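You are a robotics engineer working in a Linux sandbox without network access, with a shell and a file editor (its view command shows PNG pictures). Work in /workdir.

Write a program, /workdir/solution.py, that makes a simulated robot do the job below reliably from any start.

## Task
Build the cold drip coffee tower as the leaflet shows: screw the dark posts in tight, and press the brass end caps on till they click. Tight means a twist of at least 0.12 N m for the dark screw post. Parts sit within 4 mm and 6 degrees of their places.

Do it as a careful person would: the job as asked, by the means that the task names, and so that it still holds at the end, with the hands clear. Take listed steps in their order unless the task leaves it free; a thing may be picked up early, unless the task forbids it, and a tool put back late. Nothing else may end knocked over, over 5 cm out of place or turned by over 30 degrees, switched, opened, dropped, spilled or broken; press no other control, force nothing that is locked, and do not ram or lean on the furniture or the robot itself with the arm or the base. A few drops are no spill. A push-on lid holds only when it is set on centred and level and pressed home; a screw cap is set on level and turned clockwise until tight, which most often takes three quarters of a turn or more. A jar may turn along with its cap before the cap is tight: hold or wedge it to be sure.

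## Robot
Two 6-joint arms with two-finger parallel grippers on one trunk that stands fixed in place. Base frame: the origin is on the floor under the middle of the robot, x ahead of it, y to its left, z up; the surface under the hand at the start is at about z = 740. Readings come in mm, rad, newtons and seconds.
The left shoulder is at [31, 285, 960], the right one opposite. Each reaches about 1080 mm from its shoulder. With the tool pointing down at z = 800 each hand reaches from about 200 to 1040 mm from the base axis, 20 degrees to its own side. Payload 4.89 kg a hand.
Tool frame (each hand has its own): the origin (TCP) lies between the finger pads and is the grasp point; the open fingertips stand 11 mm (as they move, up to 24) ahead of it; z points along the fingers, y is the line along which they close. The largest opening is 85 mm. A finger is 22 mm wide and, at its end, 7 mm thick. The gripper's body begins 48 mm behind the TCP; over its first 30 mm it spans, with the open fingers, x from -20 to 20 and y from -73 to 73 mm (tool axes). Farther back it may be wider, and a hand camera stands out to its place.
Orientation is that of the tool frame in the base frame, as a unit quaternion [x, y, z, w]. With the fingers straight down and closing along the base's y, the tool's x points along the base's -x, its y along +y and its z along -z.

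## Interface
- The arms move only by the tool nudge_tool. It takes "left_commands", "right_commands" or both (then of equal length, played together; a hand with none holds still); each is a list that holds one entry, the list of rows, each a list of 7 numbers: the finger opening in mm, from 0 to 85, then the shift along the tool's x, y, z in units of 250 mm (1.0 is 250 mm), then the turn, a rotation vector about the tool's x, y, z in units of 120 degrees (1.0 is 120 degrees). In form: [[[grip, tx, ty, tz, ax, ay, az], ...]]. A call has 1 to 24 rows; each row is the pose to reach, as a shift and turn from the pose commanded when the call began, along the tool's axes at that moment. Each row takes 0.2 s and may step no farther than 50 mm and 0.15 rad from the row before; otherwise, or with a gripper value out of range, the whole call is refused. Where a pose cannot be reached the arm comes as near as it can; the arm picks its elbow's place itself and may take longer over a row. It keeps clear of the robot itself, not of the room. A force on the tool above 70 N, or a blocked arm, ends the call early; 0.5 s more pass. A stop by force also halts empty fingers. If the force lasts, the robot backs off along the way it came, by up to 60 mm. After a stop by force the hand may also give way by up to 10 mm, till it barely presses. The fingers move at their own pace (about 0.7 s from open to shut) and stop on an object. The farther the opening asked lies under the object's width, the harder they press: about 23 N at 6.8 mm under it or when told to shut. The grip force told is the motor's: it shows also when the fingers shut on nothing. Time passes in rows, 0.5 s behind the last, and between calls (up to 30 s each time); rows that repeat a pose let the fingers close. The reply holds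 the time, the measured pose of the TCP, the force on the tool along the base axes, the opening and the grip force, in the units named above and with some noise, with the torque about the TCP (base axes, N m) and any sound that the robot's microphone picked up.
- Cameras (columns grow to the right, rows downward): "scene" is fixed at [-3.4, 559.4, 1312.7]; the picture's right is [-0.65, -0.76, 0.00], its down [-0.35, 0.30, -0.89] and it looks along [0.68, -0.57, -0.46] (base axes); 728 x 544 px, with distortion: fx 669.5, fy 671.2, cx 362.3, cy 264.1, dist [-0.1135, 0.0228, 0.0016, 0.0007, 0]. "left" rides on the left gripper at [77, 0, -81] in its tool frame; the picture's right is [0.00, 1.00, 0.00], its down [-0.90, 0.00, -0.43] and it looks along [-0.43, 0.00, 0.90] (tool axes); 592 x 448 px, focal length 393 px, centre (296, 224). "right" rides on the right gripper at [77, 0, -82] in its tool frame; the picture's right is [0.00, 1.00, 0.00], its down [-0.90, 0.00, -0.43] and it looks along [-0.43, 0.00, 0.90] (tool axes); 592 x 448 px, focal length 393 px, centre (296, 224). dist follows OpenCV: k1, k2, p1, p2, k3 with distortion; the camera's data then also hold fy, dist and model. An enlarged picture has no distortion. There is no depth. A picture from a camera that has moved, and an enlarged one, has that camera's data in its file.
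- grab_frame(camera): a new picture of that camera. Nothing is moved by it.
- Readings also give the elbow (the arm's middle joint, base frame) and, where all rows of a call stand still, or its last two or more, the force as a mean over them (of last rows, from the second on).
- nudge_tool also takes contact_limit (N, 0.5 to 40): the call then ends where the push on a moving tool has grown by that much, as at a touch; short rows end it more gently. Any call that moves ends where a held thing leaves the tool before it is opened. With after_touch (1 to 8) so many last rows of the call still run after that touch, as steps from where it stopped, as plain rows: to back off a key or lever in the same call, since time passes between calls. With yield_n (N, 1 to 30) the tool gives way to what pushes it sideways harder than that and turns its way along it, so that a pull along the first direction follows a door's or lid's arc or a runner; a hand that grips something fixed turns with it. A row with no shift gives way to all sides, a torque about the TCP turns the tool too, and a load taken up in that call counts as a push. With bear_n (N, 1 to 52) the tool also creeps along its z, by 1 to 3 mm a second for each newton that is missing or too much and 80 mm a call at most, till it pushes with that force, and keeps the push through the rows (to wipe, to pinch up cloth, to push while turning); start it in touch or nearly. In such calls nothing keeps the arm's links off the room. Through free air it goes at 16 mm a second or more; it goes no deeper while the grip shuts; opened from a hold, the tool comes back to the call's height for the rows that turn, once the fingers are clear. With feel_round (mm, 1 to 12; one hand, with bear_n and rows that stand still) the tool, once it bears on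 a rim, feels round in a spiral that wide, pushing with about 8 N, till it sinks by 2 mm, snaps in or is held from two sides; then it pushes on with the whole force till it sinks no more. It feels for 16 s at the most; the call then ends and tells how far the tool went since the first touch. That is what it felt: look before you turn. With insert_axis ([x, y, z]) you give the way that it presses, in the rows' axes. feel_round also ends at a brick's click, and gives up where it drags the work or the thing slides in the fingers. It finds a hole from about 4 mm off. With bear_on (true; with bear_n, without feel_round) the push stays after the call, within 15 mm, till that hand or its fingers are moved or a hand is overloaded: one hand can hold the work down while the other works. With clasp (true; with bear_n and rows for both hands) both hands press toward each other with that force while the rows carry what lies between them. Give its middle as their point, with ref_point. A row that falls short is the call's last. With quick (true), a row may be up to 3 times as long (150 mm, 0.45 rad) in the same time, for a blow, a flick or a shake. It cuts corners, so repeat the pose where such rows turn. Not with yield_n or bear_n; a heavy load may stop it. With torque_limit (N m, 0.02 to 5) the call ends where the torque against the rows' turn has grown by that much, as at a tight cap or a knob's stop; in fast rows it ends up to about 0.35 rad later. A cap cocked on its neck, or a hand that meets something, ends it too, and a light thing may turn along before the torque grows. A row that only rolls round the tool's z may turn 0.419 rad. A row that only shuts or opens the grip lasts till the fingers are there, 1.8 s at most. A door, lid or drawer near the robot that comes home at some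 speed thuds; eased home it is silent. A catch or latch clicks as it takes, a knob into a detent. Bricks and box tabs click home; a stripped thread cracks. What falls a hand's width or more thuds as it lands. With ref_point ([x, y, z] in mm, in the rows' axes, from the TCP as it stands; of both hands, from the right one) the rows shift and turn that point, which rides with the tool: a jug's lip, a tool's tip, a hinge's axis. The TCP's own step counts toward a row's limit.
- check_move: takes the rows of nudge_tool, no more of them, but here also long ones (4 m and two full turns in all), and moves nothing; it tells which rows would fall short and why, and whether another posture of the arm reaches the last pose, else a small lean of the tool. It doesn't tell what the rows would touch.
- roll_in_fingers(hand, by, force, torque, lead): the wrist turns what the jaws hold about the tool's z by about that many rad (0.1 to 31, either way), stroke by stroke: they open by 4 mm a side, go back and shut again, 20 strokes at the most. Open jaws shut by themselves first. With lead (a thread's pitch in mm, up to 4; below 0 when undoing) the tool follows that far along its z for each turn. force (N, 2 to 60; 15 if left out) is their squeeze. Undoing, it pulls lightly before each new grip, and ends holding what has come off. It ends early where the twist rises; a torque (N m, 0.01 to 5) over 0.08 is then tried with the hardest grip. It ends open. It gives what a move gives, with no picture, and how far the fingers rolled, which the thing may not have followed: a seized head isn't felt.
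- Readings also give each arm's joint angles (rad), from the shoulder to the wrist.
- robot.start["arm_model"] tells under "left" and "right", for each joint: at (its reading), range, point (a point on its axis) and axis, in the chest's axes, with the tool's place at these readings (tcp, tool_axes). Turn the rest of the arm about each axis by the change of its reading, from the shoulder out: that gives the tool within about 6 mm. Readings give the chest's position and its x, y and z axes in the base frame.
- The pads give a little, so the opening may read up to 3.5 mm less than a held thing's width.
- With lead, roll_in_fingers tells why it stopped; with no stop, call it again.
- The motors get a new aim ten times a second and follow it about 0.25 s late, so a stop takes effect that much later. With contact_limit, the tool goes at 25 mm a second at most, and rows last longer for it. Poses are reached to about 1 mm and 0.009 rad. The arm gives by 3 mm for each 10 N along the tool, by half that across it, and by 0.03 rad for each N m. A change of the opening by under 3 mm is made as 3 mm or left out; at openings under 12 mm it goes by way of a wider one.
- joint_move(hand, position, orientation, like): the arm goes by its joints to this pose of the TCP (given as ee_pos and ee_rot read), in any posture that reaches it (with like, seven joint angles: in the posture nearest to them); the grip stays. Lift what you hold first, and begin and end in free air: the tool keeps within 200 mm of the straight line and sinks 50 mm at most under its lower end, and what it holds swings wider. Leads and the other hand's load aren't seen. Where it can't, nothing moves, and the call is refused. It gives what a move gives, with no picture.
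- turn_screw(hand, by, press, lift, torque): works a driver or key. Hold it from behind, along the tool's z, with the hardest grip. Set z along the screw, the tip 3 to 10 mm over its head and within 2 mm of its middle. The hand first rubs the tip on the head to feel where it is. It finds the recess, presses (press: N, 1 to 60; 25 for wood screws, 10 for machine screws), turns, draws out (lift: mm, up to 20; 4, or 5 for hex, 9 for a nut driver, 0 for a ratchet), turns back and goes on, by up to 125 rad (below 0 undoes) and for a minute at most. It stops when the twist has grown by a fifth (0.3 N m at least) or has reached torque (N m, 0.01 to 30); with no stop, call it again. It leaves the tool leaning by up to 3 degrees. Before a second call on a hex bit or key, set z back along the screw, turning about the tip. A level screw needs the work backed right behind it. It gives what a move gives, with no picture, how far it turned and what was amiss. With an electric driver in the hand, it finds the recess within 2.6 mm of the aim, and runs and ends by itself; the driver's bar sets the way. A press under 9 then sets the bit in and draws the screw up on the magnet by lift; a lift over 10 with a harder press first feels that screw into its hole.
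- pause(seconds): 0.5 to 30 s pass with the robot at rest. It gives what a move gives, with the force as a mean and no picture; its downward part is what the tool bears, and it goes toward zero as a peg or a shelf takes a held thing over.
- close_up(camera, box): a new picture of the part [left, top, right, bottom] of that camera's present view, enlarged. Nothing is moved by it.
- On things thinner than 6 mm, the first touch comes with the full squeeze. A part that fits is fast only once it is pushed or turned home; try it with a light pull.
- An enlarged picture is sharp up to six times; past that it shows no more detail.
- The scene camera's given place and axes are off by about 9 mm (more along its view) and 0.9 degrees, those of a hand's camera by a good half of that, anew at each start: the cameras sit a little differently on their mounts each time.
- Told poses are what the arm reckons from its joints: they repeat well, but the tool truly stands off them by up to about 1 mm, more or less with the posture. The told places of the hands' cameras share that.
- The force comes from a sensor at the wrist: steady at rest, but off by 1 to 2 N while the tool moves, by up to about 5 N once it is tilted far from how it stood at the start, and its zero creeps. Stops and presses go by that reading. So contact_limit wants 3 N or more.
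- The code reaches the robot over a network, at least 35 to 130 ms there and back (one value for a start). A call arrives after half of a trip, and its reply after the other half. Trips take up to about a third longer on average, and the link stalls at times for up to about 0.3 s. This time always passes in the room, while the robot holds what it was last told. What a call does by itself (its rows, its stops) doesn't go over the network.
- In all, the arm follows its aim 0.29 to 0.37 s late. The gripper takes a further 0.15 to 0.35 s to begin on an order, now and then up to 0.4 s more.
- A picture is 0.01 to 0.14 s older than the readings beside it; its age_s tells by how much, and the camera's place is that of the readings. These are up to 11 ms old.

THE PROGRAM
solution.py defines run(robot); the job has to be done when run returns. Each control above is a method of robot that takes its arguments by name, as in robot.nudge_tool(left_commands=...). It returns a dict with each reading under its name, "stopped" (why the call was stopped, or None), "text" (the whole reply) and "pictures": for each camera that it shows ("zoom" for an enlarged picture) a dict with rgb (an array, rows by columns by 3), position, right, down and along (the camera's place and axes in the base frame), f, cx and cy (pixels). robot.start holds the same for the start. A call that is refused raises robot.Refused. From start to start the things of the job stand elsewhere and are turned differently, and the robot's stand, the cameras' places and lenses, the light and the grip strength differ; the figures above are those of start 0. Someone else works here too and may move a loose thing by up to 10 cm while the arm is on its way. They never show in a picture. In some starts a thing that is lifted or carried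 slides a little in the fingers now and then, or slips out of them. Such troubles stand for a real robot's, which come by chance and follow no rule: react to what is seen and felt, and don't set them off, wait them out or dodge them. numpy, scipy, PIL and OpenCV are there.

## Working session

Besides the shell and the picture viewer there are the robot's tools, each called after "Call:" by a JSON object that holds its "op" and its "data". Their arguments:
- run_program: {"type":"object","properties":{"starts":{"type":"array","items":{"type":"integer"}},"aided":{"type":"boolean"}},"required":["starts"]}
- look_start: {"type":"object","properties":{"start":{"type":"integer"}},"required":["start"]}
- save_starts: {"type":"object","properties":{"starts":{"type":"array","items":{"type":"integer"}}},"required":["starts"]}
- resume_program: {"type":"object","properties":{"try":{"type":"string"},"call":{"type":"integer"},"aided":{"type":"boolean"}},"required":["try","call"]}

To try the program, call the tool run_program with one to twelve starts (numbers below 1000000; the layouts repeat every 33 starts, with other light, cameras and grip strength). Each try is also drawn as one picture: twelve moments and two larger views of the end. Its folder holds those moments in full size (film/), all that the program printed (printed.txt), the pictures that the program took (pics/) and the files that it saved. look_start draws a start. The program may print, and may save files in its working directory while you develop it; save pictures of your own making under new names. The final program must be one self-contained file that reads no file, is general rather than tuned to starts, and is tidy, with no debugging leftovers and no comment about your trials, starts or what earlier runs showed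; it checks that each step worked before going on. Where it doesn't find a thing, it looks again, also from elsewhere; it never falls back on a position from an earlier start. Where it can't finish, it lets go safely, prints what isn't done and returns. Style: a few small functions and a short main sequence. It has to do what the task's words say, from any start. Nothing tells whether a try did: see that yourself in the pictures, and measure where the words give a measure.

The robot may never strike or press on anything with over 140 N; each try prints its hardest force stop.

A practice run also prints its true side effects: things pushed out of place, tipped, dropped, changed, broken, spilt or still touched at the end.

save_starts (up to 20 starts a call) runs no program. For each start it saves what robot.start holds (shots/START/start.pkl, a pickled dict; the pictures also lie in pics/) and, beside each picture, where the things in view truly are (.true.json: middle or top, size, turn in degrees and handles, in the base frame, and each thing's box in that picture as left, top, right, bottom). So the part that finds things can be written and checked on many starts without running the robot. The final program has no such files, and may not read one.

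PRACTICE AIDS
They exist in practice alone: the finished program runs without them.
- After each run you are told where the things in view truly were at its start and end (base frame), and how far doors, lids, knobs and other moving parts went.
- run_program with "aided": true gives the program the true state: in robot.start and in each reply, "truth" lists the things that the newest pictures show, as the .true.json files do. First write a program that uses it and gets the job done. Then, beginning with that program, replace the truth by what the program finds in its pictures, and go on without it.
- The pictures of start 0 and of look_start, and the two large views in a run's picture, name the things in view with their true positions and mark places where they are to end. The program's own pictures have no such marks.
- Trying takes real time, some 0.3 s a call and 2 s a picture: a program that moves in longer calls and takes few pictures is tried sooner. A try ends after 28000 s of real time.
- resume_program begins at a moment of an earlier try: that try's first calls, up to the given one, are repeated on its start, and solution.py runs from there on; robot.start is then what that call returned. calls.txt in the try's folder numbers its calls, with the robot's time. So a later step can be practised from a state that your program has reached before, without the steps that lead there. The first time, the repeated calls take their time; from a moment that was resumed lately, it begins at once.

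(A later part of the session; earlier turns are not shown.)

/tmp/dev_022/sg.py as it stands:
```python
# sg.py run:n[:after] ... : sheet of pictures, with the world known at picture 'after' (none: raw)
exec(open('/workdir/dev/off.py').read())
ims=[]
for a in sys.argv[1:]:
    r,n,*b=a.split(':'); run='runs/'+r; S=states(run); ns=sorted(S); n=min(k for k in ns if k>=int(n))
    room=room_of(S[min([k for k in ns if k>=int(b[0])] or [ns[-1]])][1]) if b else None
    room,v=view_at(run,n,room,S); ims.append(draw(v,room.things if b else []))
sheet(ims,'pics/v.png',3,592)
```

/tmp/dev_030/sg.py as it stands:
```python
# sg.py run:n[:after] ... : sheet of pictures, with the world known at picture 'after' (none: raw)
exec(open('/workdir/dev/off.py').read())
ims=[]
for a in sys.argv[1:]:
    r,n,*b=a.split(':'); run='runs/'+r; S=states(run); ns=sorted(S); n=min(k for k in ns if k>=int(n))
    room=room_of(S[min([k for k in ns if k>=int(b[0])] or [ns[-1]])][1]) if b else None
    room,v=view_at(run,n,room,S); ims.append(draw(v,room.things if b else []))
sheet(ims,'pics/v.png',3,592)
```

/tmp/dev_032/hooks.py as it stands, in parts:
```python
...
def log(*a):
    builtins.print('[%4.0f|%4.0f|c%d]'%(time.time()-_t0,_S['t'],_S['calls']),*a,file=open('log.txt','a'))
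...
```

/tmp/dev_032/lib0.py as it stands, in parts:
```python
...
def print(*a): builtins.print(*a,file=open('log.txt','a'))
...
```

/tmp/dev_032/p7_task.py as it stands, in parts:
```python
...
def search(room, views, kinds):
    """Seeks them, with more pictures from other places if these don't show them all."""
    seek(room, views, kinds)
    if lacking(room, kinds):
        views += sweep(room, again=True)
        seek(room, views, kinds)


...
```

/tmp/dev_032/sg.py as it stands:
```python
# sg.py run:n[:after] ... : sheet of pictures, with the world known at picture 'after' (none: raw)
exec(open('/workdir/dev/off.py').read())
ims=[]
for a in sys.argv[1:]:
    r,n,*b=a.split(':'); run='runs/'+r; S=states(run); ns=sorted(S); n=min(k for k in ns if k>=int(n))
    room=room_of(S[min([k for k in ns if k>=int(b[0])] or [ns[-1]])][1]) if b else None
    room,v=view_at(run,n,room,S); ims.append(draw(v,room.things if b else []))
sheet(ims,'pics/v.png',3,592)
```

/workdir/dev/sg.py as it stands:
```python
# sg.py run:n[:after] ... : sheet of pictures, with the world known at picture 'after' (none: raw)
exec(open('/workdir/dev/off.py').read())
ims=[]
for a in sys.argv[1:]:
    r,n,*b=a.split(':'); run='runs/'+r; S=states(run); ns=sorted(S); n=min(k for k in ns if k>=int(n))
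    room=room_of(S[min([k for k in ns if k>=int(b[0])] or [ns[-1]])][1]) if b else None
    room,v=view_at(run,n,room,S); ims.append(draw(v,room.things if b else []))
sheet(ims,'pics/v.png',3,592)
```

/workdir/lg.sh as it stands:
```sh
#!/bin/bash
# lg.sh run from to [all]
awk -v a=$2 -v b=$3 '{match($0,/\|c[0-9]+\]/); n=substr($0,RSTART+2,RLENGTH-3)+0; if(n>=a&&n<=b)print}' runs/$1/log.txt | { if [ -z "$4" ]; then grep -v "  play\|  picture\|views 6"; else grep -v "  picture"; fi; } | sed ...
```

View /workdir/pics/v.png

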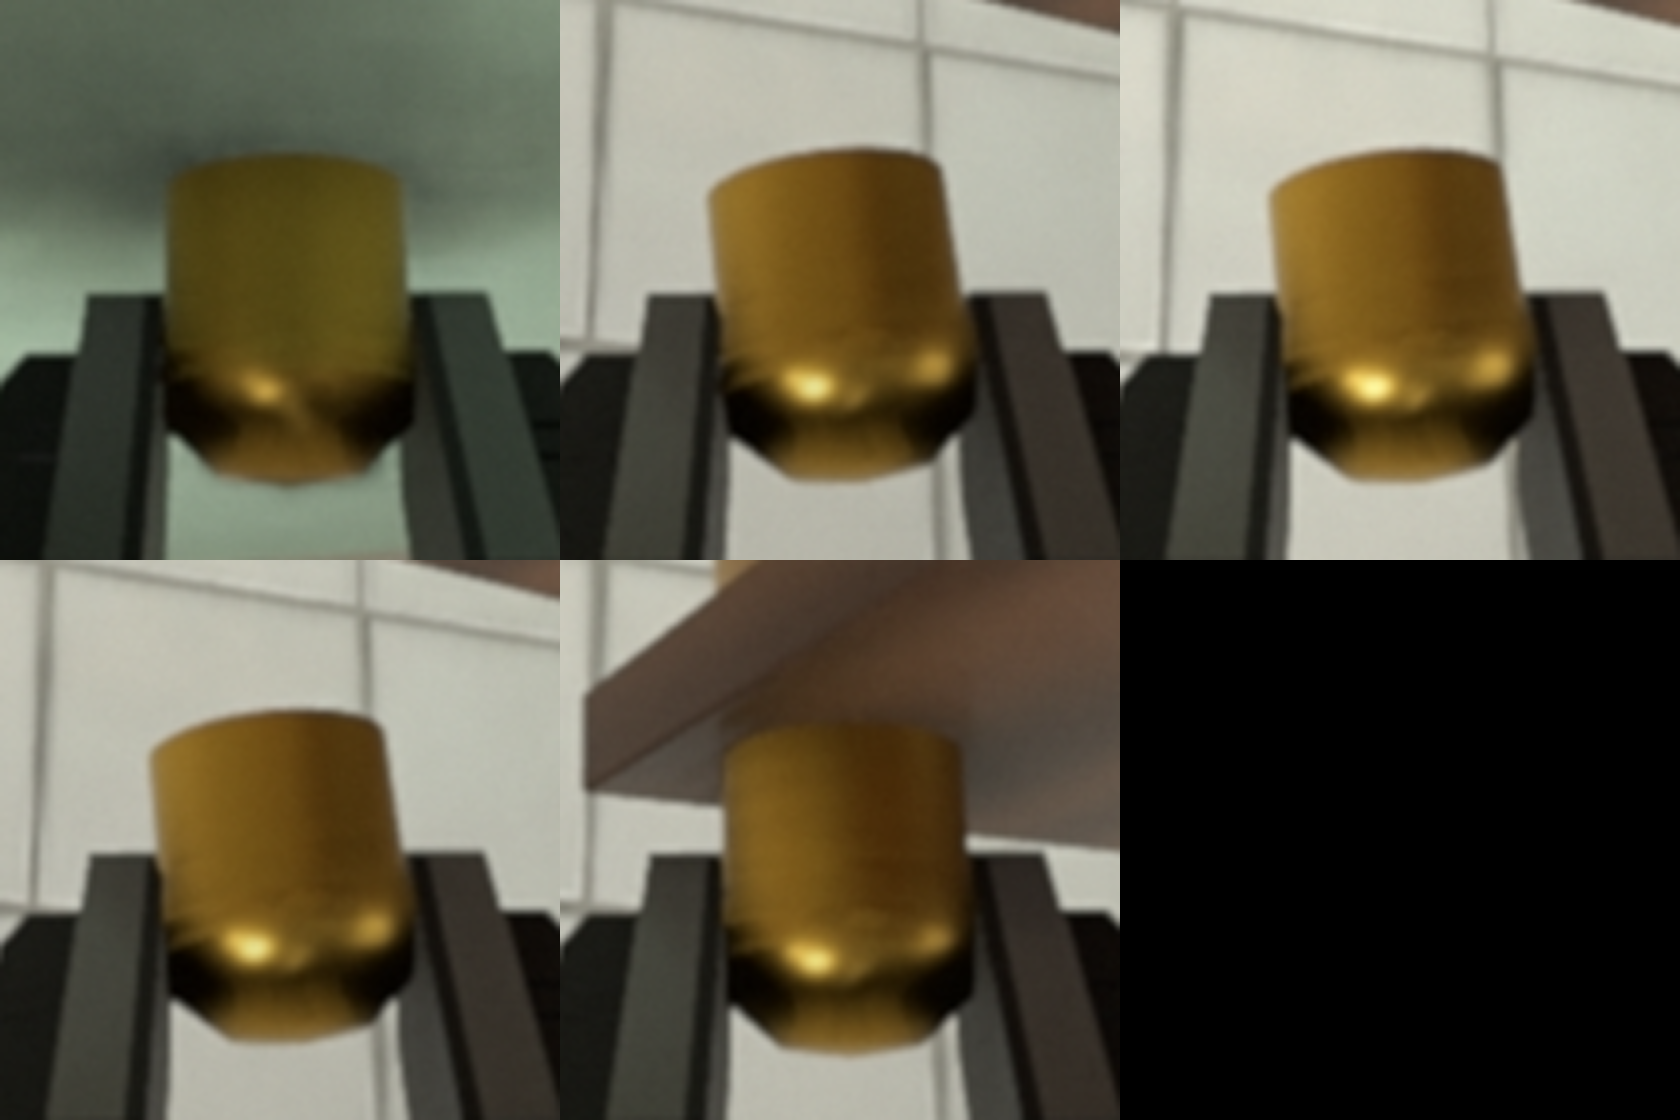

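```bash
cd /workdir; python dev/sg.py 032_start222:727 032_start222:733 032_start222:806 032_start222:812 032_start222:824 032_start222:902 032_start222:916 032_start222:988 032_start222:994; ./lg.sh 032_start222 718 740 all | cut -c1-200; ./lg.sh 032_start222 802 826 all | cut -c1-200; grep -h -B2 "press_home" runs/0{27,30,32}_*/log.txt | grep -c "contact_limit': 24"
```

```text
c718] follow base 9 0.74 moved [ 0.2 -0. 0. ] [ 0. 0. -0.1] (900.6 49.4 740.0 y-7.3 t0.0) 
c718] follow pale post 1 0.83 moved [ 0.6 -0. 0. ] (824.0 13.8 875.0 y-7.3 t0.0) 
c718] install DONE pale post (823.5 13.9 875.0 y-7.3 t0.0) 3.7s
c718] best_plan plate cost 4.3 left w42 hc2.0 from (631.7 -254.4 754.0 y-83.4 t0.0) pick (672.1 -247.4 767.0 y-83 t16) lift 35 place (903.6 90.3 1024.0 y-7 t16) drop 45 stroke
c719] play l 1 (807.7 25.9 1060.7 y-37 t15) err [-0.1 -0.1 -0.1] g55 w54.9 sq0 [-0.4, 1.1, -0.8] tw -0.02 
c720] play l 10 (670.0 -228.8 1060.5 y-83 t16) err [ 0.1 -0.5 -0.2] g55 w54.9 sq0 [0.1, 1.0, 0.4] tw -0.01 
c721] play l 7 (669.4 -229.5 884.3 y-83 t16) err [-0.5 -1.2 0.1] g55 w54.9 sq0 [-0.5, 0.8, 0.5] tw 0.04 
c722] play l 13 {'contact_limit': 12} (670.4 -228.1 834.2 y-84 t16) err [ 0.5 0.2 -0. ] g55 w54.9 sq0 [-0.3, 0.9, 1.1] tw 0.03 
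c723] follow plate 1 0.88 moved [0.4 0.5 0. ] [ 0. 0. -0.1] (632.1 -253.9 754.0 y-83.5 t0.0) 
c724] play l 7 {'contact_limit': 12} (670.9 -234.9 810.4 y-83 t16) err [-0.2 -0.2 0.2] g55 w54.9 sq0 [-0.7, 0.6, 0.2] tw 0.04 
c725] play l 14 {'contact_limit': 8} (671.8 -246.8 766.6 y-83 t16) err [-0.7 0.2 -0.4] g55 w54.9 sq0 [-0.5, 1.2, 0.0] tw 0.03 
c726] play l 1 (672.0 -246.8 766.9 y-83 t16) err [0.2 0. 0.3] g38 w43.1 sq22 [-0.9, 0.4, 1.0] tw 0.04 
c728] play l 8 (672.3 -246.7 801.7 y-83 t16) err [ 0.3 0.1 -0.2] g38 w43.1 sq22 [-0.7, 0.2, -1.2] tw 0.01 
c729] play l 15 (672.2 -246.5 971.7 y-83 t16) err [-0.1 0.2 0. ] g38 w43.1 sq22 [-0.7, 0.7, -1.9] tw 0.02 
c730] play l 19 (801.8 -58.1 972.0 y-7 t16) err [0.1 0. 0.3] g38 w43.1 sq21 [-0.1, 1.2, -0.9] tw -0.02 
c731] play l 9 (802.0 -58.0 1069.2 y-8 t16) err [0.3 0.1 0.2] g38 w43.1 sq21 [0.4, 0.3, -1.2] tw -0.02 
c732] play l 15 (902.8 89.8 1067.6 y-7 t16) err [-0.8 -0.5 -1.4] g38 w43.1 sq21 [-0.3, 0.4, -1.3] tw 0.0 
c733] inspect_load plate slid -3.0 nominal 
c733] PRINT Trouble: the plate has shifted in the fingers.
c734] play l 9 (902.8 90.4 1107.6 y-7 t16) err [0. 0.6 0. ] g38 w43.1 sq21 [-0.6, 0.6, -1.5] tw -0.01 
c735] play l 16 (713.2 90.6 1064.9 y-7 t15) err [-0.1 0.2 1.5] g38 w43.1 sq21 [0.1, 0.8, -1.8] tw -0.02 
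c736] play l 16 (691.5 -68.8 965.6 y-45 t16) err [-0.3 0.1 -0.7] g38 w43.1 sq21 [-0.2, 1.1, -1.7] tw -0.02 
c737] play l 16 (670.1 -227.7 867.6 y-83 t16) err [-0.3 0.6 -0. ] g38 w42.8 sq21 [-0.6, 0.9, -1.4] tw 0.02 
c738] play l 7 (672.0 -246.3 801.3 y-83 t16) err [ 0. 0.5 -0.6] g38 w42.8 sq21 [-0.7, 0.6, -1.1] tw 0.05 
c739] play l 23 {'contact_limit': 5} (672.6 -246.5 768.4 y-83 t15) err [ 0.6 0.3 28.4] g38 w42.8 sq21 [-1.1, 1.3, 0.5] tw 0.04 ose now lies on the row's line, as far along as 
c740] play l 1 (672.6 -246.5 768.4 y-83 t15) err g56 w56.1 sq0 [-1.0, 1.2, 0.6] tw 0.05 
c802] follow plate 1 0.85 moved [0.3 0.7 0. ] [ 0. 0. -0.1] (633.5 -252.3 754.0 y-84.3 t0.0) 
c803] play l 8 {'contact_limit': 12} (672.9 -233.8 810.3 y-84 t16) err [ 0.1 -0.2 0.1] g55 w55.2 sq0 [0.1, 0.6, 0.9] tw 0.0 
c804] play l 14 {'contact_limit': 8} (673.7 -245.9 766.5 y-85 t16) err [-0.3 0. -0.5] g55 w55.2 sq0 [-1.2, 1.5, 0.2] tw 0.04 
c805] play l 1 (673.8 -245.9 766.9 y-85 t16) err [0.1 0. 0.4] g38 w43.1 sq22 [-0.7, 1.3, -0.1] tw 0.03 
c807] play l 8 (674.0 -246.1 801.9 y-85 t16) err [ 0.2 -0.2 0. ] g38 w43.1 sq22 [-0.7, 0.6, -1.6] tw 0.0 
c808] play l 15 (674.2 -246.3 971.3 y-85 t16) err [ 0.2 -0.2 -0.6] g38 w43.1 sq23 [-0.2, 1.3, -1.9] tw 0.0 
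c809] play l 19 (802.5 -58.0 971.7 y-7 t16) err [ 0.4 0.5 -0.2] g38 w43.1 sq22 [0.6, 1.0, -1.5] tw -0.02 
c810] play l 9 (801.7 -58.8 1069.1 y-7 t16) err [-0.4 -0.3 0.1] g38 w43.1 sq22 [0.7, 1.6, -1.4] tw -0.1 
c811] play l 15 (904.2 90.2 1068.3 y-7 t16) err [ 0.6 0. -0.7] g38 w43.1 sq22 [0.7, 0.5, -1.7] tw 0.01 
c812] inspect_load plate slid -0.5 nominal 
c813] play l 3 (904.0 90.3 1069.1 y-8 t16) err [-0. -0.1 0.6] g38 w43.1 sq22 [0.4, 0.3, -1.2] tw 0.0 
c814] play l 3 (904.1 90.3 1068.0 y-8 t16) err [ 0.1 -0.1 -0.5] g38 w43.1 sq22 [0.2, 0.5, -1.1] tw -0.01 
c815] play l 16 {'contact_limit': 6} (904.0 90.3 1044.2 y-7 t16) err [-0. -0.1 15.7] g38 w43.1 sq22 [0.7, 0.9, 0.5] tw -0.03 ose now lies on the row's line, as far along as th
c816] play l 8 {'contact_limit': 6} (903.3 90.6 1043.5 y-7 t16) err [-0.7 0.2 15. ] g38 w43.1 sq22 [0.3, 1.0, 0.1] tw -0.02 ose now lies on the row's line, as far along as the
c816] lower high 20.0 
c817] play l 7 (904.4 90.3 1068.3 y-8 t16) err [ 0.4 -0.1 -0.2] g38 w43.1 sq23 [0.7, 0.4, -1.7] tw -0.02 
c818] inspect_load plate slid -0.5 nominal 
c819] play l 3 (904.5 90.3 1069.1 y-7 t16) err [ 0.5 -0.1 0.6] g38 w43.1 sq23 [0.3, 0.9, -2.0] tw -0.01 
c820] play l 3 (904.2 90.7 1068.1 y-7 t16) err [ 0.2 0.3 -0.4] g38 w43.1 sq23 [0.8, 0.9, -1.7] tw -0.02 
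c821] play l 16 {'contact_limit': 6} (903.5 90.6 1042.3 y-7 t16) err [-0.5 0.2 13.8] g38 w43.7 sq23 [0.6, 0.6, -1.0] tw -0.01 ose now lies on the row's line, as far along as t
c822] play l 7 {'contact_limit': 6} (903.5 90.7 1041.3 y-8 t16) err [-0.5 0.3 12.8] g38 w43.7 sq23 [0.5, 0.4, -0.7] tw -0.02 ose now lies on the row's line, as far along as th
c822] lower high 17.8 
c823] play l 7 (903.9 90.4 1068.8 y-7 t16) err [-0.1 -0. 0.3] g38 w43.7 sq23 [0.6, 0.8, -1.1] tw -0.02 
c824] inspect_load plate slid -1.0 nominal 
c824] PRINT Trouble: the plate has shifted in the fingers.
c825] play l 9 (903.9 89.9 1108.3 y-7 t16) err [ 0. -0.5 -0.5] g38 w43.7 sq24 [-0.2, 1.2, -1.8] tw -0.03 
c826] play l 16 (714.4 90.0 1063.2 y-7 t16) err [-0. 0.1 -0.2] g38 w43.7 sq23 [0.8, 0.6, -1.0] tw 0.0 
109
```

View /workdir/pics/v.png

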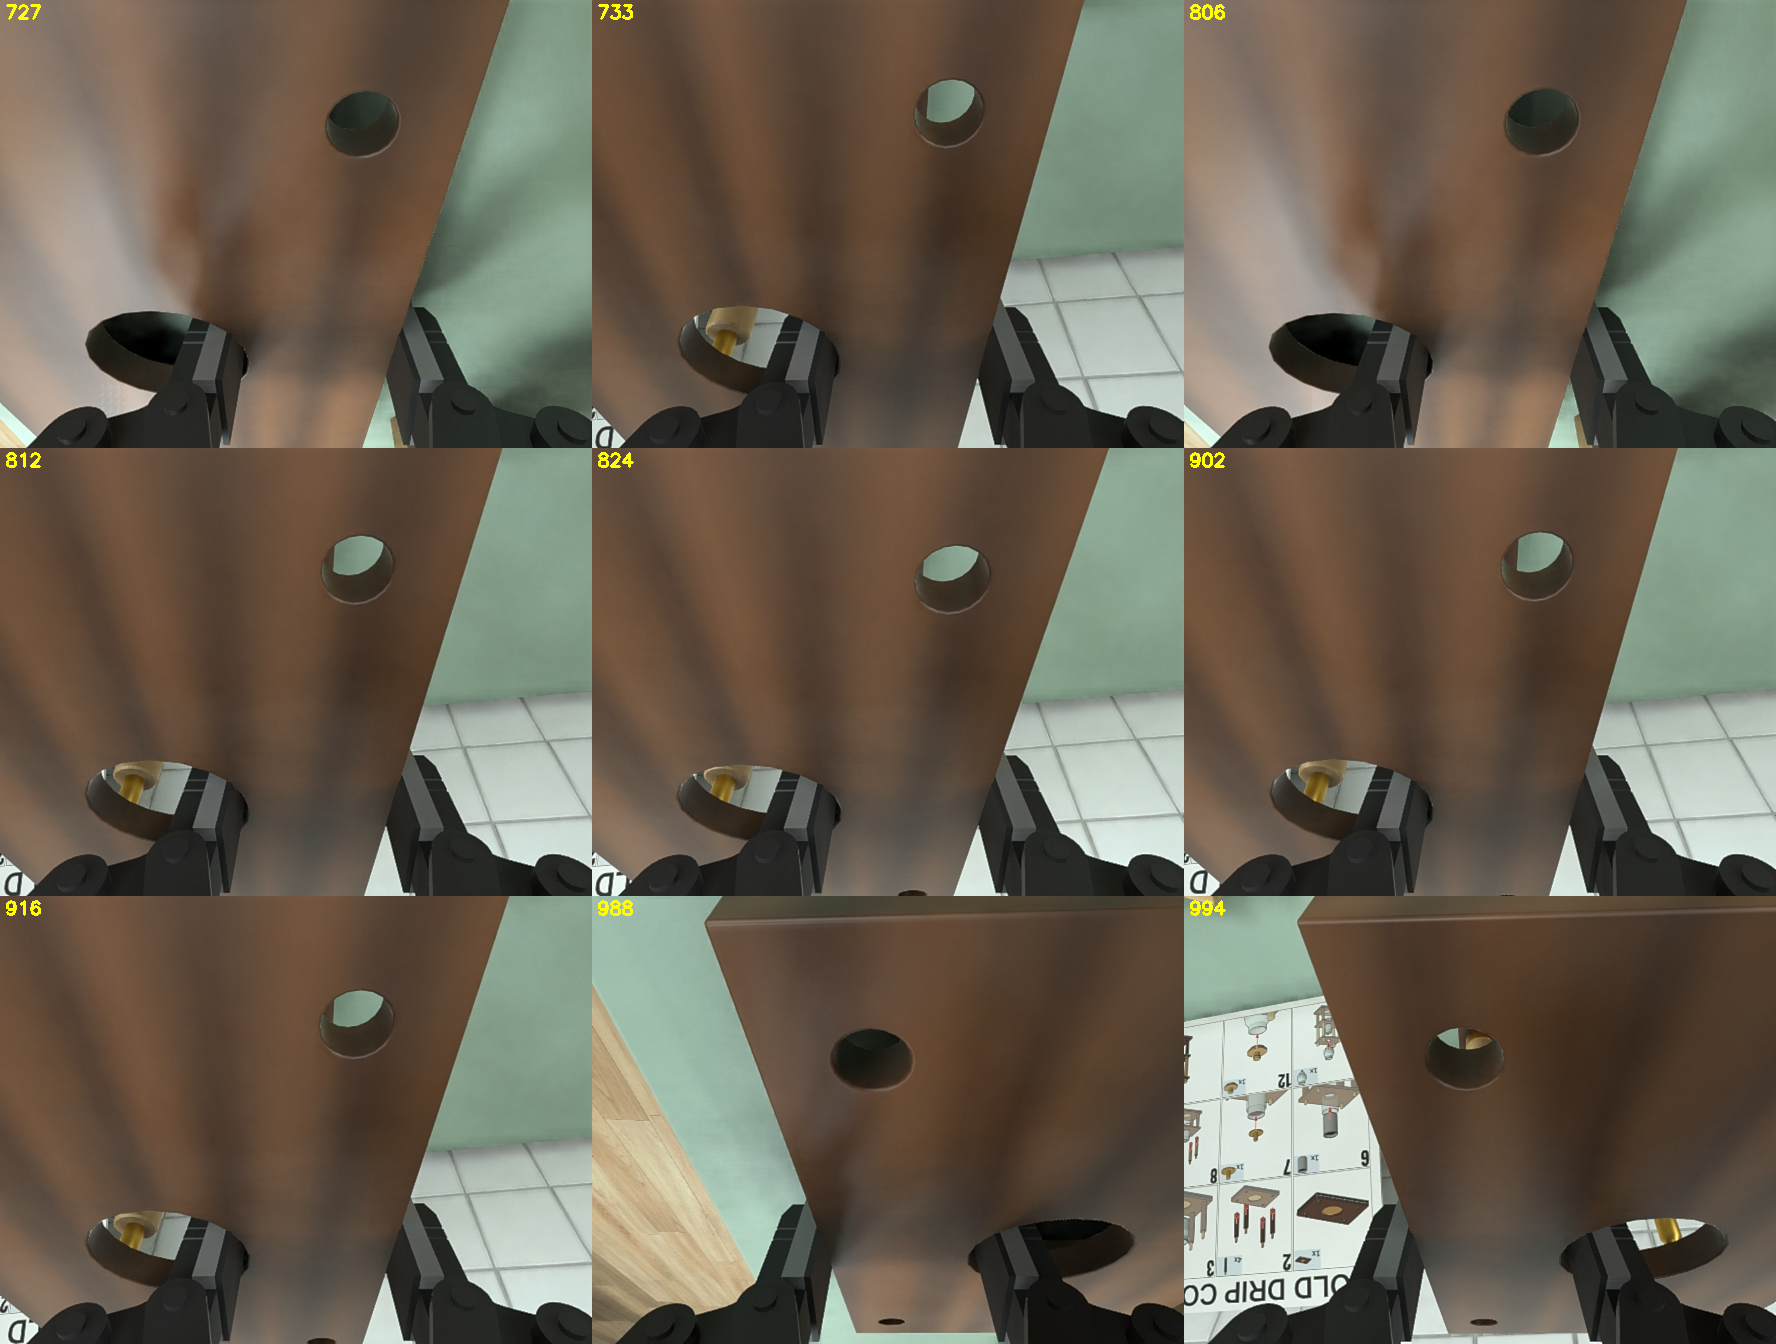

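```bash
cd /workdir; cat > dev/t_plates.py <<'E'
import re,glob,sys
for f in sorted(glob.glob('runs/*/log.txt')):
    if int(f[5:8])<int(sys.argv[1]): continue
    cur=None
    for l in open(f):
        m=re.search(r'c(\d+)\] best_plan plate cost \S+ (\w+) w(\d+) .*place \((\S+) (\S+) (\S+) y(\S+) t(\S+)\)',l)
        if m:
            if cur: print(*cur)
            cur=[f[5:-8],*m.groups()[:3],'x',m.group(4),m.group(5),'z',m.group(6),'tilt',m.group(8),':']; continue
        if cur:
            m=re.search(r'lower high (\S+)',l)
            if m: cur.append(m.group(1))
            m=re.search(r'Trouble: (.*)',l)
            if m: cur.append(m.group(1)[-28:]); print(*cur); cur=None
            elif 'install DONE' in l: print(*cur); cur=None
E
python dev/t_plates.py 26 | awk '$11!=0 || NF>13' | cut -c1-150; python dev/t_plates.py 26 | awk '$11==0 && NF==13' | wc -l;  grep -h -B1 "press_home" runs/0{27,30,32}_*/log.txt | grep -o "contact_limit': [0-9]*" | sort | uniq -c; sed -n '/^PLATE/,/^[A-Z]/p' dev/p2_kinds.py; sed -n '/^PALE_POST/,/^[A-Z]/p;/^CAP/,/^[A-Z]/p' dev/p2_kinds.py
```

```text
026_start16 481 right 42 x 718.3 -118.2 z 1024.3 tilt 0 : not be brought to its place.
026_start16 525 right 42 x 718.4 -118.1 z 1024.3 tilt 0 : not be brought to its place.
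026_start16 569 right 42 x 718.3 -118.1 z 1024.3 tilt 0 : not be brought to its place.
026_start16 613 right 42 x 718.2 -118.2 z 1024.3 tilt 0 : not be brought to its place.
026_start16 657 right 42 x 718.3 -118.1 z 1024.3 tilt -0 : not be brought to its place.
026_start16 701 right 42 x 718.3 -118.2 z 1024.3 tilt 0 : not be brought to its place.
026_start18 359 right 42 x 663.2 -42.4 z 878.3 tilt -0 :  slipped out of the fingers.
026_start18 534 right 42 x 667.1 -124.2 z 1024.3 tilt 0 : s did not close on the part.
026_start18 602 right 42 x 666.4 -124.0 z 1024.3 tilt 0 : s did not close on the part.
026_start18 663 right 42 x 666.5 -123.8 z 1024.3 tilt 0 : s did not close on the part.
026_start18 724 right 42 x 666.5 -123.6 z 1024.3 tilt 0 : s did not close on the part.
026_start18 787 right 42 x 666.7 -123.6 z 1024.3 tilt 0 : not be brought to its place.
026_start18 838 right 42 x 666.7 -123.6 z 1024.3 tilt 0 : s did not close on the part.
026_start26 338 right 42 x 617.7 -103.9 z 878.3 tilt 0 : -0.2 0.2
026_start26 520 right 42 x 612.1 -185.6 z 1024.3 tilt -0 : not be brought to its place.
026_start26 584 right 42 x 612.1 -185.6 z 1024.3 tilt -0 : not be brought to its place.
026_start26 648 right 42 x 612.0 -185.6 z 1024.3 tilt -0 : not be brought to its place.
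026_start26 708 right 42 x 612.1 -185.6 z 1024.3 tilt 0 : s did not close on the part.
026_start26 775 right 42 x 612.3 -185.1 z 1024.3 tilt 0 : not be brought to its place.
026_start26 847 right 42 x 612.4 -184.9 z 1024.3 tilt 0 : s did not close on the part.
026_start28 362 left 42 x 719.7 61.0 z 878.3 tilt 0 :  slipped out of the fingers.
026_start30 56 right 42 x 690.0 -207.9 z 878.3 tilt 0 :  slipped out of the fingers.
026_start30 667 left 72 x 634.6 -160.1 z 1017.7 tilt 0 :  slipped out of the fingers.
026_start36 56 right 42 x 842.0 -122.2 z 878.3 tilt 0 : 0.6 0.2
027_start201 56 right 42 x 841.2 -122.3 z 878.3 tilt 0 : -0.0 -0.7
027_start202 295 left 42 x 529.1 -63.2 z 878.3 tilt 0 : 19.4 1.4
027_start204 377 left 42 x 717.6 79.0 z 1024.3 tilt 0 : 11.2 10.7 0.6
027_start207 884 left 42 x 893.1 106.4 z 1024.0 tilt 16 : -0.7
027_start209 341 left 72 x 831.3 10.7 z 871.7 tilt 0 : 26.3 25.0 26.2 25.9 26.4 2.2
030_start214 299 right 42 x 719.9 -37.7 z 878.3 tilt -0 :  slipped out of the fingers.
030_start215 312 left 42 x 795.0 52.0 z 878.3 tilt 0 : 13.5 0.4
030_start217 474 right 72 x 780.9 -53.5 z 1017.7 tilt 0 : -2.9 en is not seen in its place.
030_start218 56 left 42 x 701.9 17.0 z 878.3 tilt 0 : 0.2 0.2
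030_start219 559 right 42 x 885.5 -79.8 z 1024.0 tilt 16 : -0.6
030_start220 376 right 42 x 839.8 -10.5 z 878.2 tilt 8 : 0.3
030_start220 549 right 72 x 879.6 -67.8 z 1017.6 tilt 16 : -0.3
030_start242 549 left 72 x 844.7 23.1 z 871.7 tilt 0 : 21.0 0.5
030_start242 735 left 42 x 895.3 63.2 z 1023.6 tilt 24 :  has shifted in the fingers.
030_start242 813 left 42 x 895.8 63.1 z 1023.6 tilt 24 :  has shifted in the fingers.
030_start242 894 right 42 x 895.6 -18.8 z 1023.6 tilt 24 : -0.6
032_start221 599 left 42 x 516.9 -57.0 z 1024.3 tilt 0 :  has shifted in the fingers.
032_start222 522 left 72 x 845.0 55.6 z 871.7 tilt 0 : 21.8 12.8 26.5 0.6
032_start222 718 left 42 x 903.6 90.3 z 1024.0 tilt 16 :  has shifted in the fingers.
032_start222 795 left 42 x 903.6 90.2 z 1024.0 tilt 16 : 20.0 17.8  has shifted in the fingers.
032_start222 885 left 42 x 903.7 90.2 z 1024.0 tilt 16 : 20.8 19.4  has shifted in the fingers.
032_start222 977 left 42 x 892.1 9.0 z 1023.6 tilt 24 : -0.3
032_start226 357 left 42 x 708.9 68.4 z 878.3 tilt -0 : 20.6 9.3 24.2 23.5 23.9 1.1
032_start229 465 right 42 x 862.7 -153.0 z 878.3 tilt 0 : 20.9 15.7 -1.1
032_start229 647 right 42 x 859.2 -150.6 z 1024.2 tilt 8 : -0.3
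032_start232 356 left 42 x 627.1 -136.4 z 878.3 tilt 0 : 15.3 1.3
100
     23 contact_limit': 14
    109 contact_limit': 24
PLATE = Slab('plate', ('dark',), (184, 124, 10), [(0, 0, 21.9)] + [(x, y, 5.6) for x, y in CORNERS], 22, (0, TABLE + 14))
BATTEN = Slab('batten', ('pale',), (12, 120, 14))
PALE_POST = Round('pale post', ('pale', 'brass'), [
    (11, 0), (11, 136), (4.9, 136), (4.9, 153), (3, 157)], [(70, 136), (0, 75)], [90], pin=136)
CARAFE = Round('carafe', ('glass', 'haze'), [
CAP = Round('cap', ('brass',), [
    (10.1, 0), (10.1, 12), (11.2, 16), (11.2, 18.6), (9.9, 20.8), (6, 24), (0.5, 25)], [(0, 21)], [86, 146, 180])
GLOBE = Round('globe', ('glass', 'haze'), [
```

```bash
cd /workdir; ./lg.sh 032_start231 625 960 | cut -c1-200 | head -90; ./lg.sh 032_start231 830 845 all | cut -c1-160 | head -60
```

```text
c627] press_home True 
c630] follow base 11 0.74 moved [-0.1 0.5 0. ] [ 0. 0. -0.5] (779.4 -121.2 740.0 y1.0 t0.0) 
c630] follow cap 1 0.81 moved [-0.5 0.2 0. ] (849.7 -74.5 1021.0 y1.6 t0.0) 
c630] install DONE cap (850.6 -74.9 1021.0 y1.0 t0.0) 2.2s
c630] best_plan cap cost 3.3 left w22 hc2.6 from (603.4 350.4 740.0 y0.0 t0.0) pick (600.5 350.4 770.7 y-0 t15) lift 35 place (706.2 -165.5 1051.7 y-44 t15) drop 35 stroke 0.0
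c633] follow base 11 0.79 moved [-1.6 -0.2 0. ] (777.8 -121.3 740.0 y1.0 t0.0) 
c637] follow cap 1 0.82 moved [-0.1 0.3 0. ] (603.3 350.8 740.0 y0.0 t0.0) 
c644] PRINT Trouble: the part slipped out of the fingers.
c691] find cap (503.1 241.1 763.5 y-23.6 t140.2) 0.88 4.8s
c698] find cap (503.0 241.2 763.2 y-21.3 t141.1) 0.89 5.9s
c698] best_plan cap cost 3.3 left w22 hc2.6 from (704.6 278.3 740.0 y0.0 t0.0) pick (701.7 278.3 770.7 y0 t15) lift 35 place (706.0 -165.2 1051.7 y-44 t15) drop 35 stroke 0.0 
c700] follow base 11 0.79 moved [-1.3 -0.5 0. ] [ 0. 0. -0.1] (777.8 -121.2 740.0 y1.1 t0.0) 
c704] follow cap 1 0.83 moved [-0.2 0.1 0. ] (704.4 278.4 740.0 y0.0 t0.0) 
c715] inspect_load cap slid 0.0 nominal 
c715] follow base 11 0.77 moved [ 0.4 -0.1 0. ] [0. 0. 0.1] (778.2 -121.4 740.0 y1.2 t0.0) 
c720] lower high 0.9 
c723] press_home True 
c726] follow base 11 0.78 moved [ 0.1 -0.2 0. ] (778.4 -121.6 740.0 y1.2 t0.0) 
c726] follow cap 1 0.74 moved [-1.1 0.7 0. ] (706.1 -167.2 1021.0 y1.2 t0.0) 
c726] install DONE cap (707.4 -168.1 1021.0 y1.2 t0.0) 3.5s
c726] best_plan cap NONE 
c726] best_plan cap NONE 
c726] best_plan cap NONE 
c726] best_plan cap NONE 
c726] best_plan cap NONE 
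c726] best_plan cap cost 4.8 left w21 hc2.2 from (503.0 241.2 763.2 y-21.3 t141.1) pick (494.7 244.5 777.0 y-21 t6) lift 35 place (628.7 210.0 765.1 y-0 t-49) drop 35 stroke 0
c730] follow cap 1 0.85 moved [-0.4 0.2 -0.4] [0.2 0.4 0.5] (502.7 241.4 762.8 y-20.8 t140.7) 
c738] inspect_load cap slid 0.0 nominal 
c741] lower high 2.0 
c752] find cap (621.6 210.1 750.8 y-179.3 t86.8) 0.91 3.9s
c752] set_aside cap True 6.4s
c752] best_plan cap cost 7.5 right w22 hc2.9 from (621.6 210.1 750.8 y-179.3 t86.8) pick (593.9 210.0 767.1 y180 t-27) lift 35 place (692.8 -85.8 1049.5 y31 t60) drop 35 strok
c755] follow base 11 0.78 moved [1.3 0.8 0. ] (779.7 -120.8 740.0 y1.3 t0.0) 
c760] follow cap 1 0.76 moved [ 1.8 0.5 -0.4] [ 0. 0.2 -0.3] (623.3 210.5 750.3 y-179.7 t86.6) 
c771] inspect_load cap slid 0.0 nominal 
c771] follow base 11 0.62 moved [-1.3 -0.3 0. ] [0. 0. 0.2] (778.4 -121.2 740.0 y1.5 t0.0) 
c776] lower high -0.3 
c779] press_home True 
c782] follow base 11 0.63 moved [1.5 1.1 0. ] [ 0. 0. -0.5] (779.9 -120.1 740.0 y1.1 t0.0) 
c782] follow cap 1 0.69 moved [-0.2 0.5 0. ] (705.0 -77.5 1021.0 y1.5 t0.0) 
c782] install DONE cap (707.0 -76.4 1021.0 y1.1 t0.0) 3.3s
c782] best_plan globe cost 2.3 right w54 hc2.0 from (776.1 -437.7 748.0 y-91.6 t0.0) pick (774.3 -437.1 880.0 y-17 t15) lift 85 place (778.0 -120.1 1112.0 y1 t15) drop 75 stro
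c787] follow globe 1 0.75 moved [ 0. -0.1 0. ] (776.1 -437.8 748.0 y-91.6 t0.0) 
c792] PRINT Trouble: the part slipped out of the fingers.
c840] find dark post (469.1 -812.4 760.9 y97.8 t15.4) 0.71 36.1s
c840] find globe (776.4 -437.4 748.0 y-91.8 t0.0) 0.63 
c854] find dark post (750.9 -836.1 748.7 y-0.1 t89.8) 0.46 39.9s
c854] find globe (776.3 -437.6 748.0 y-91.8 t0.0) 0.71 
c863] find dark post (762.9 -62.0 864.9 y178.3 t132.1) 0.48 41.6s
c875] find dark post (851.2 -75.2 752.0 y1.1 t0.0) 0.65 39.2s
c875] best_plan dark post NONE 10.7s
c875] best_plan dark post cost 7.6 left w22 hc3.5 from (851.2 -75.2 752.0 y1.1 t0.0) pick (850.9 -59.6 787.8 y-89 t45) lift 35 place (787.2 49.7 787.8 y-36 t45) drop 55 stroke
c875] best_plan dark post cost 7.6 left w22 hc3.5 from (851.2 -75.2 752.0 y1.1 t0.0) pick (850.9 -59.6 787.8 y-89 t45) lift 35 place (727.5 55.9 787.8 y-36 t45) drop 55 stroke
c875] best_plan dark post cost 7.6 left w22 hc3.5 from (851.2 -75.2 752.0 y1.1 t0.0) pick (850.9 -59.6 787.8 y-89 t45) lift 35 place (792.9 105.4 787.8 y-36 t45) drop 55 strok
c875] best_plan dark post cost 7.6 left w22 hc3.5 from (851.2 -75.2 752.0 y1.1 t0.0) pick (850.9 -59.6 787.8 y-89 t45) lift 35 place (733.3 111.6 787.8 y-36 t45) drop 55 strok
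c875] best_plan dark post cost 7.6 left w22 hc3.5 from (851.2 -75.2 752.0 y1.1 t0.0) pick (850.9 -59.6 787.8 y-89 t45) lift 35 place (796.8 157.5 787.8 y-21 t45) drop 55 strok
c875] best_plan dark post cost 7.6 left w22 hc3.5 from (851.2 -75.2 752.0 y1.1 t0.0) pick (850.9 -59.6 787.8 y-89 t45) lift 35 place (737.1 163.7 787.8 y-21 t45) drop 55 strok
c875] best_plan dark post cost 7.6 left w22 hc3.5 from (851.2 -75.2 752.0 y1.1 t0.0) pick (850.9 -59.6 787.8 y-89 t45) lift 35 place (802.6 213.2 787.8 y-21 t45) drop 55 strok
c875] best_plan dark post cost 7.6 left w22 hc3.5 from (851.2 -75.2 752.0 y1.1 t0.0) pick (850.9 -59.6 787.8 y-89 t45) lift 35 place (742.9 219.4 787.8 y-21 t45) drop 55 strok
c875] best_plan dark post cost 9.0 left w22 hc3.5 from (851.2 -75.2 752.0 y1.1 t0.0) pick (850.9 -59.6 787.8 y-89 t45) lift 35 place (583.2 -180.0 766.4 y-180 t-45) drop 45 st
c875] best_plan dark post cost 9.1 left w22 hc4.5 from (851.2 -75.2 752.0 y1.1 t0.0) pick (845.9 -56.9 783.3 y106 t-60) lift 35 place (568.9 -212.7 769.9 y-60 t30) drop 45 str
c875] best_plan dark post cost 9.0 left w22 hc3.5 from (851.2 -75.2 752.0 y1.1 t0.0) pick (850.9 -59.6 787.8 y-89 t45) lift 35 place (566.6 -151.3 766.4 y-120 t-45) drop 45 st
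c875] best_plan dark post cost 9.4 left w22 hc4.5 from (851.2 -75.2 752.0 y1.1 t0.0) pick (845.9 -56.9 783.3 y106 t-60) lift 35 place (531.1 -212.7 769.9 y-120 t30) drop 45 st
c875] best_plan dark post NONE 
c875] best_plan dark post NONE 
c875] best_plan dark post cost 9.0 left w22 hc4.5 from (851.2 -75.2 752.0 y1.1 t0.0) pick (845.9 -56.9 783.3 y106 t-60) lift 35 place (647.7 210.0 769.9 y-0 t30) drop 45 strok
c875] best_plan dark post cost 9.2 left w22 hc4.5 from (851.2 -75.2 752.0 y1.1 t0.0) pick (845.9 -56.9 783.3 y106 t-60) lift 35 place (628.9 177.3 769.9 y-60 t30) drop 45 stro
c875] best_plan dark post cost 9.1 left w22 hc4.5 from (851.2 -75.2 752.0 y1.1 t0.0) pick (845.9 -56.9 783.3 y106 t-60) lift 35 place (628.9 242.7 769.9 y60 t30) drop 45 strok
c875] best_plan dark post cost 9.0 left w22 hc3.5 from (851.2 -75.2 752.0 y1.1 t0.0) pick (850.9 -59.6 787.8 y-89 t45) lift 35 place (593.4 181.3 766.4 y60 t-45) drop 45 strok
c875] best_plan dark post cost 8.6 left w22 hc3.5 from (851.2 -75.2 752.0 y1.1 t0.0) pick (850.9 -59.6 787.8 y-89 t45) lift 35 place (593.4 238.7 766.4 y-60 t-45) drop 45 stro
c875] best_plan dark post cost 8.5 left w22 hc3.5 from (851.2 -75.2 752.0 y1.1 t0.0) pick (850.9 -59.6 787.8 y-89 t45) lift 35 place (576.8 210.0 766.4 y-0 t-45) drop 45 strok
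c875] best_plan dark post cost 9.0 left w22 hc4.5 from (851.2 -75.2 752.0 y1.1 t0.0) pick (845.9 -56.9 783.3 y106 t-60) lift 35 place (677.7 330.0 769.9 y0 t30) drop 45 stroke
c875] best_plan dark post cost 9.3 left w22 hc4.5 from (851.2 -75.2 752.0 y1.1 t0.0) pick (845.9 -56.9 783.3 y106 t-60) lift 35 place (658.9 297.3 769.9 y-60 t30) drop 45 stro
c875] best_plan dark post cost 9.1 left w22 hc4.5 from (851.2 -75.2 752.0 y1.1 t0.0) pick (845.9 -56.9 783.3 y106 t-60) lift 35 place (658.9 362.7 769.9 y60 t30) drop 45 strok
c875] best_plan dark post cost 8.8 left w22 hc3.5 from (851.2 -75.2 752.0 y1.1 t0.0) pick (850.9 -59.6 787.8 y-89 t45) lift 35 place (623.4 301.3 766.4 y60 t-45) drop 45 strok
c875] best_plan dark post cost 8.8 left w22 hc3.5 from (851.2 -75.2 752.0 y1.1 t0.0) pick (850.9 -59.6 787.8 y-89 t45) lift 35 place (623.4 358.7 766.4 y-60 t-45) drop 45 stro
c875] best_plan dark post cost 8.5 left w22 hc3.5 from (851.2 -75.2 752.0 y1.1 t0.0) pick (850.9 -59.6 787.8 y-89 t45) lift 35 place (606.8 330.0 766.4 y-0 t-45) drop 45 strok
c875] best_plan dark post cost 9.0 left w22 hc4.5 from (851.2 -75.2 752.0 y1.1 t0.0) pick (845.9 -56.9 783.3 y106 t-60) lift 35 place (797.7 360.0 769.9 y-0 t30) drop 45 strok
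c875] best_plan dark post cost 9.3 left w22 hc4.5 from (851.2 -75.2 752.0 y1.1 t0.0) pick (845.9 -56.9 783.3 y106 t-60) lift 35 place (778.9 327.3 769.9 y-60 t30) drop 45 stro
c875] best_plan dark post cost 9.0 left w22 hc4.5 from (851.2 -75.2 752.0 y1.1 t0.0) pick (845.9 -56.9 783.3 y106 t-60) lift 35 place (778.9 392.7 769.9 y60 t30) drop 45 strok
c875] best_plan dark post cost 8.8 left w22 hc3.5 from (851.2 -75.2 752.0 y1.1 t0.0) pick (850.9 -59.6 787.8 y-89 t45) lift 35 place (743.4 331.3 766.4 y60 t-45) drop 45 strok
c875] best_plan dark post cost 8.9 left w22 hc3.5 from (851.2 -75.2 752.0 y1.1 t0.0) pick (850.9 -59.6 787.8 y-89 t45) lift 35 place (743.4 388.7 766.4 y-60 t-45) drop 45 stro
c875] best_plan dark post NONE 
c880] follow dark post 1 0.67 moved [-1.5 -0.5 0. ] (849.6 -75.7 752.0 y1.1 t0.0) 
c887] PRINT Trouble: the part slipped out of the fingers.
c933] find base NONE 5.2s
c933] find base (774.3 -87.2 740.0 y20.9 t0.0) 0.48 4.4s
c933] find pale post (468.0 -804.7 740.0 y0.0 t0.0) 0.52 36.0s
c933] find dark post NONE 43.6s
c933] find pale post (450.0 -713.4 887.8 y104.1 t153.0) 0.60 35.2s
c830] play l 9 (794.7 63.0 1056.3 y15 t10) err [ 0.1 -0. 0.1] g85 w85.1 sq0 [1.7, 0.6, 0.0] tw 0.02 
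c832] play l 16 (450.1 450.3 1151.3 y-0 t0) err [0.1 0.3 1.3] g85 w85.1 sq0 [0.9, 1.0, -0.5] tw 0.01 
c833] play r 19 (770.3 -136.4 1227.0 y-115 t-20) err [-0.2 1.2 -2.4] g85 w85.1 sq0 [0.5, 0.1, 0.5] tw 0.05 
c835] play r 4 (761.9 -152.9 1278.3 y-115 t-20) err [-0.8 -0.1 0.2] g85 w85.1 sq0 [-0.1, 0.1, 0.5] tw 0.01 
c836] play r 12 (528.5 -204.9 1358.1 y-51 t-9) err [-0.3 0.4 0.1] g85 w85.1 sq0 [0.6, -0.5, 1.1] tw 0.03 
c837] play r 10 (695.0 -122.0 1254.8 y-0 t10) err [-0.4 -0.8 -1.1] g85 w85.1 sq0 [-0.7, 0.5, 0.8] tw 0.02 
c839] play r 14 (752.1 -230.8 1238.4 y75 t20) err [ 0.7 -0.3 -0.1] g85 w85.1 sq0 [0.1, -0.2, 0.8] tw 0.03 
c840] follow base 19 views 6 score 0.73 moved [-0.8 -0.5 0. ] (779.1 -120.6 740.0 y1.1 t0.0) 
c840] follow leaflet 1 views 6 score 0.85 moved [-0.2 0.5 0. ] [-0. -0. -0.] (1036.7 -431.9 868.6 y2.5 t60.0) 
c840] follow rack 1 views 6 score 0.95 moved [-0.1 -0. 0. ] (778.6 127.2 740.0 y84.1 t0.0) 
c840] follow stand 1 views 6 score 0.75 moved [0.1 0.2 0. ] [ 0. 0. -0.1] (777.6 -393.2 740.0 y-91.8 t0.0) 
c840] follow lid 1 views 6 score 0.83 moved [-0.1 0.1 0. ] (633.0 -519.6 740.0 y0.0 t0.0) 
c840] find dark post (469.1 -812.4 760.9 y97.8 t15.4) 0.71 36.1s
c840] find globe (776.4 -437.4 748.0 y-91.8 t0.0) 0.63 
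c841] play r 14 (608.5 -508.6 1110.4 y-0 t5) err [ 0.7 0.3 -0.5] g85 w85.1 sq0 [-0.2, 0.6, 0.8] tw 0.03 
c842] play r 14 (463.1 -788.3 983.5 y-75 t-10) err [-0.5 -1.2 0.2] g85 w85.1 sq0 [0.1, -0.4, 0.8] tw 0.01 
c844] play r 13 (459.2 -794.3 983.6 y0 t-10) err [0.4 1.1 0.3] g85 w85.1 sq0 [0.4, -0.7, 0.6] tw -0.01 
```

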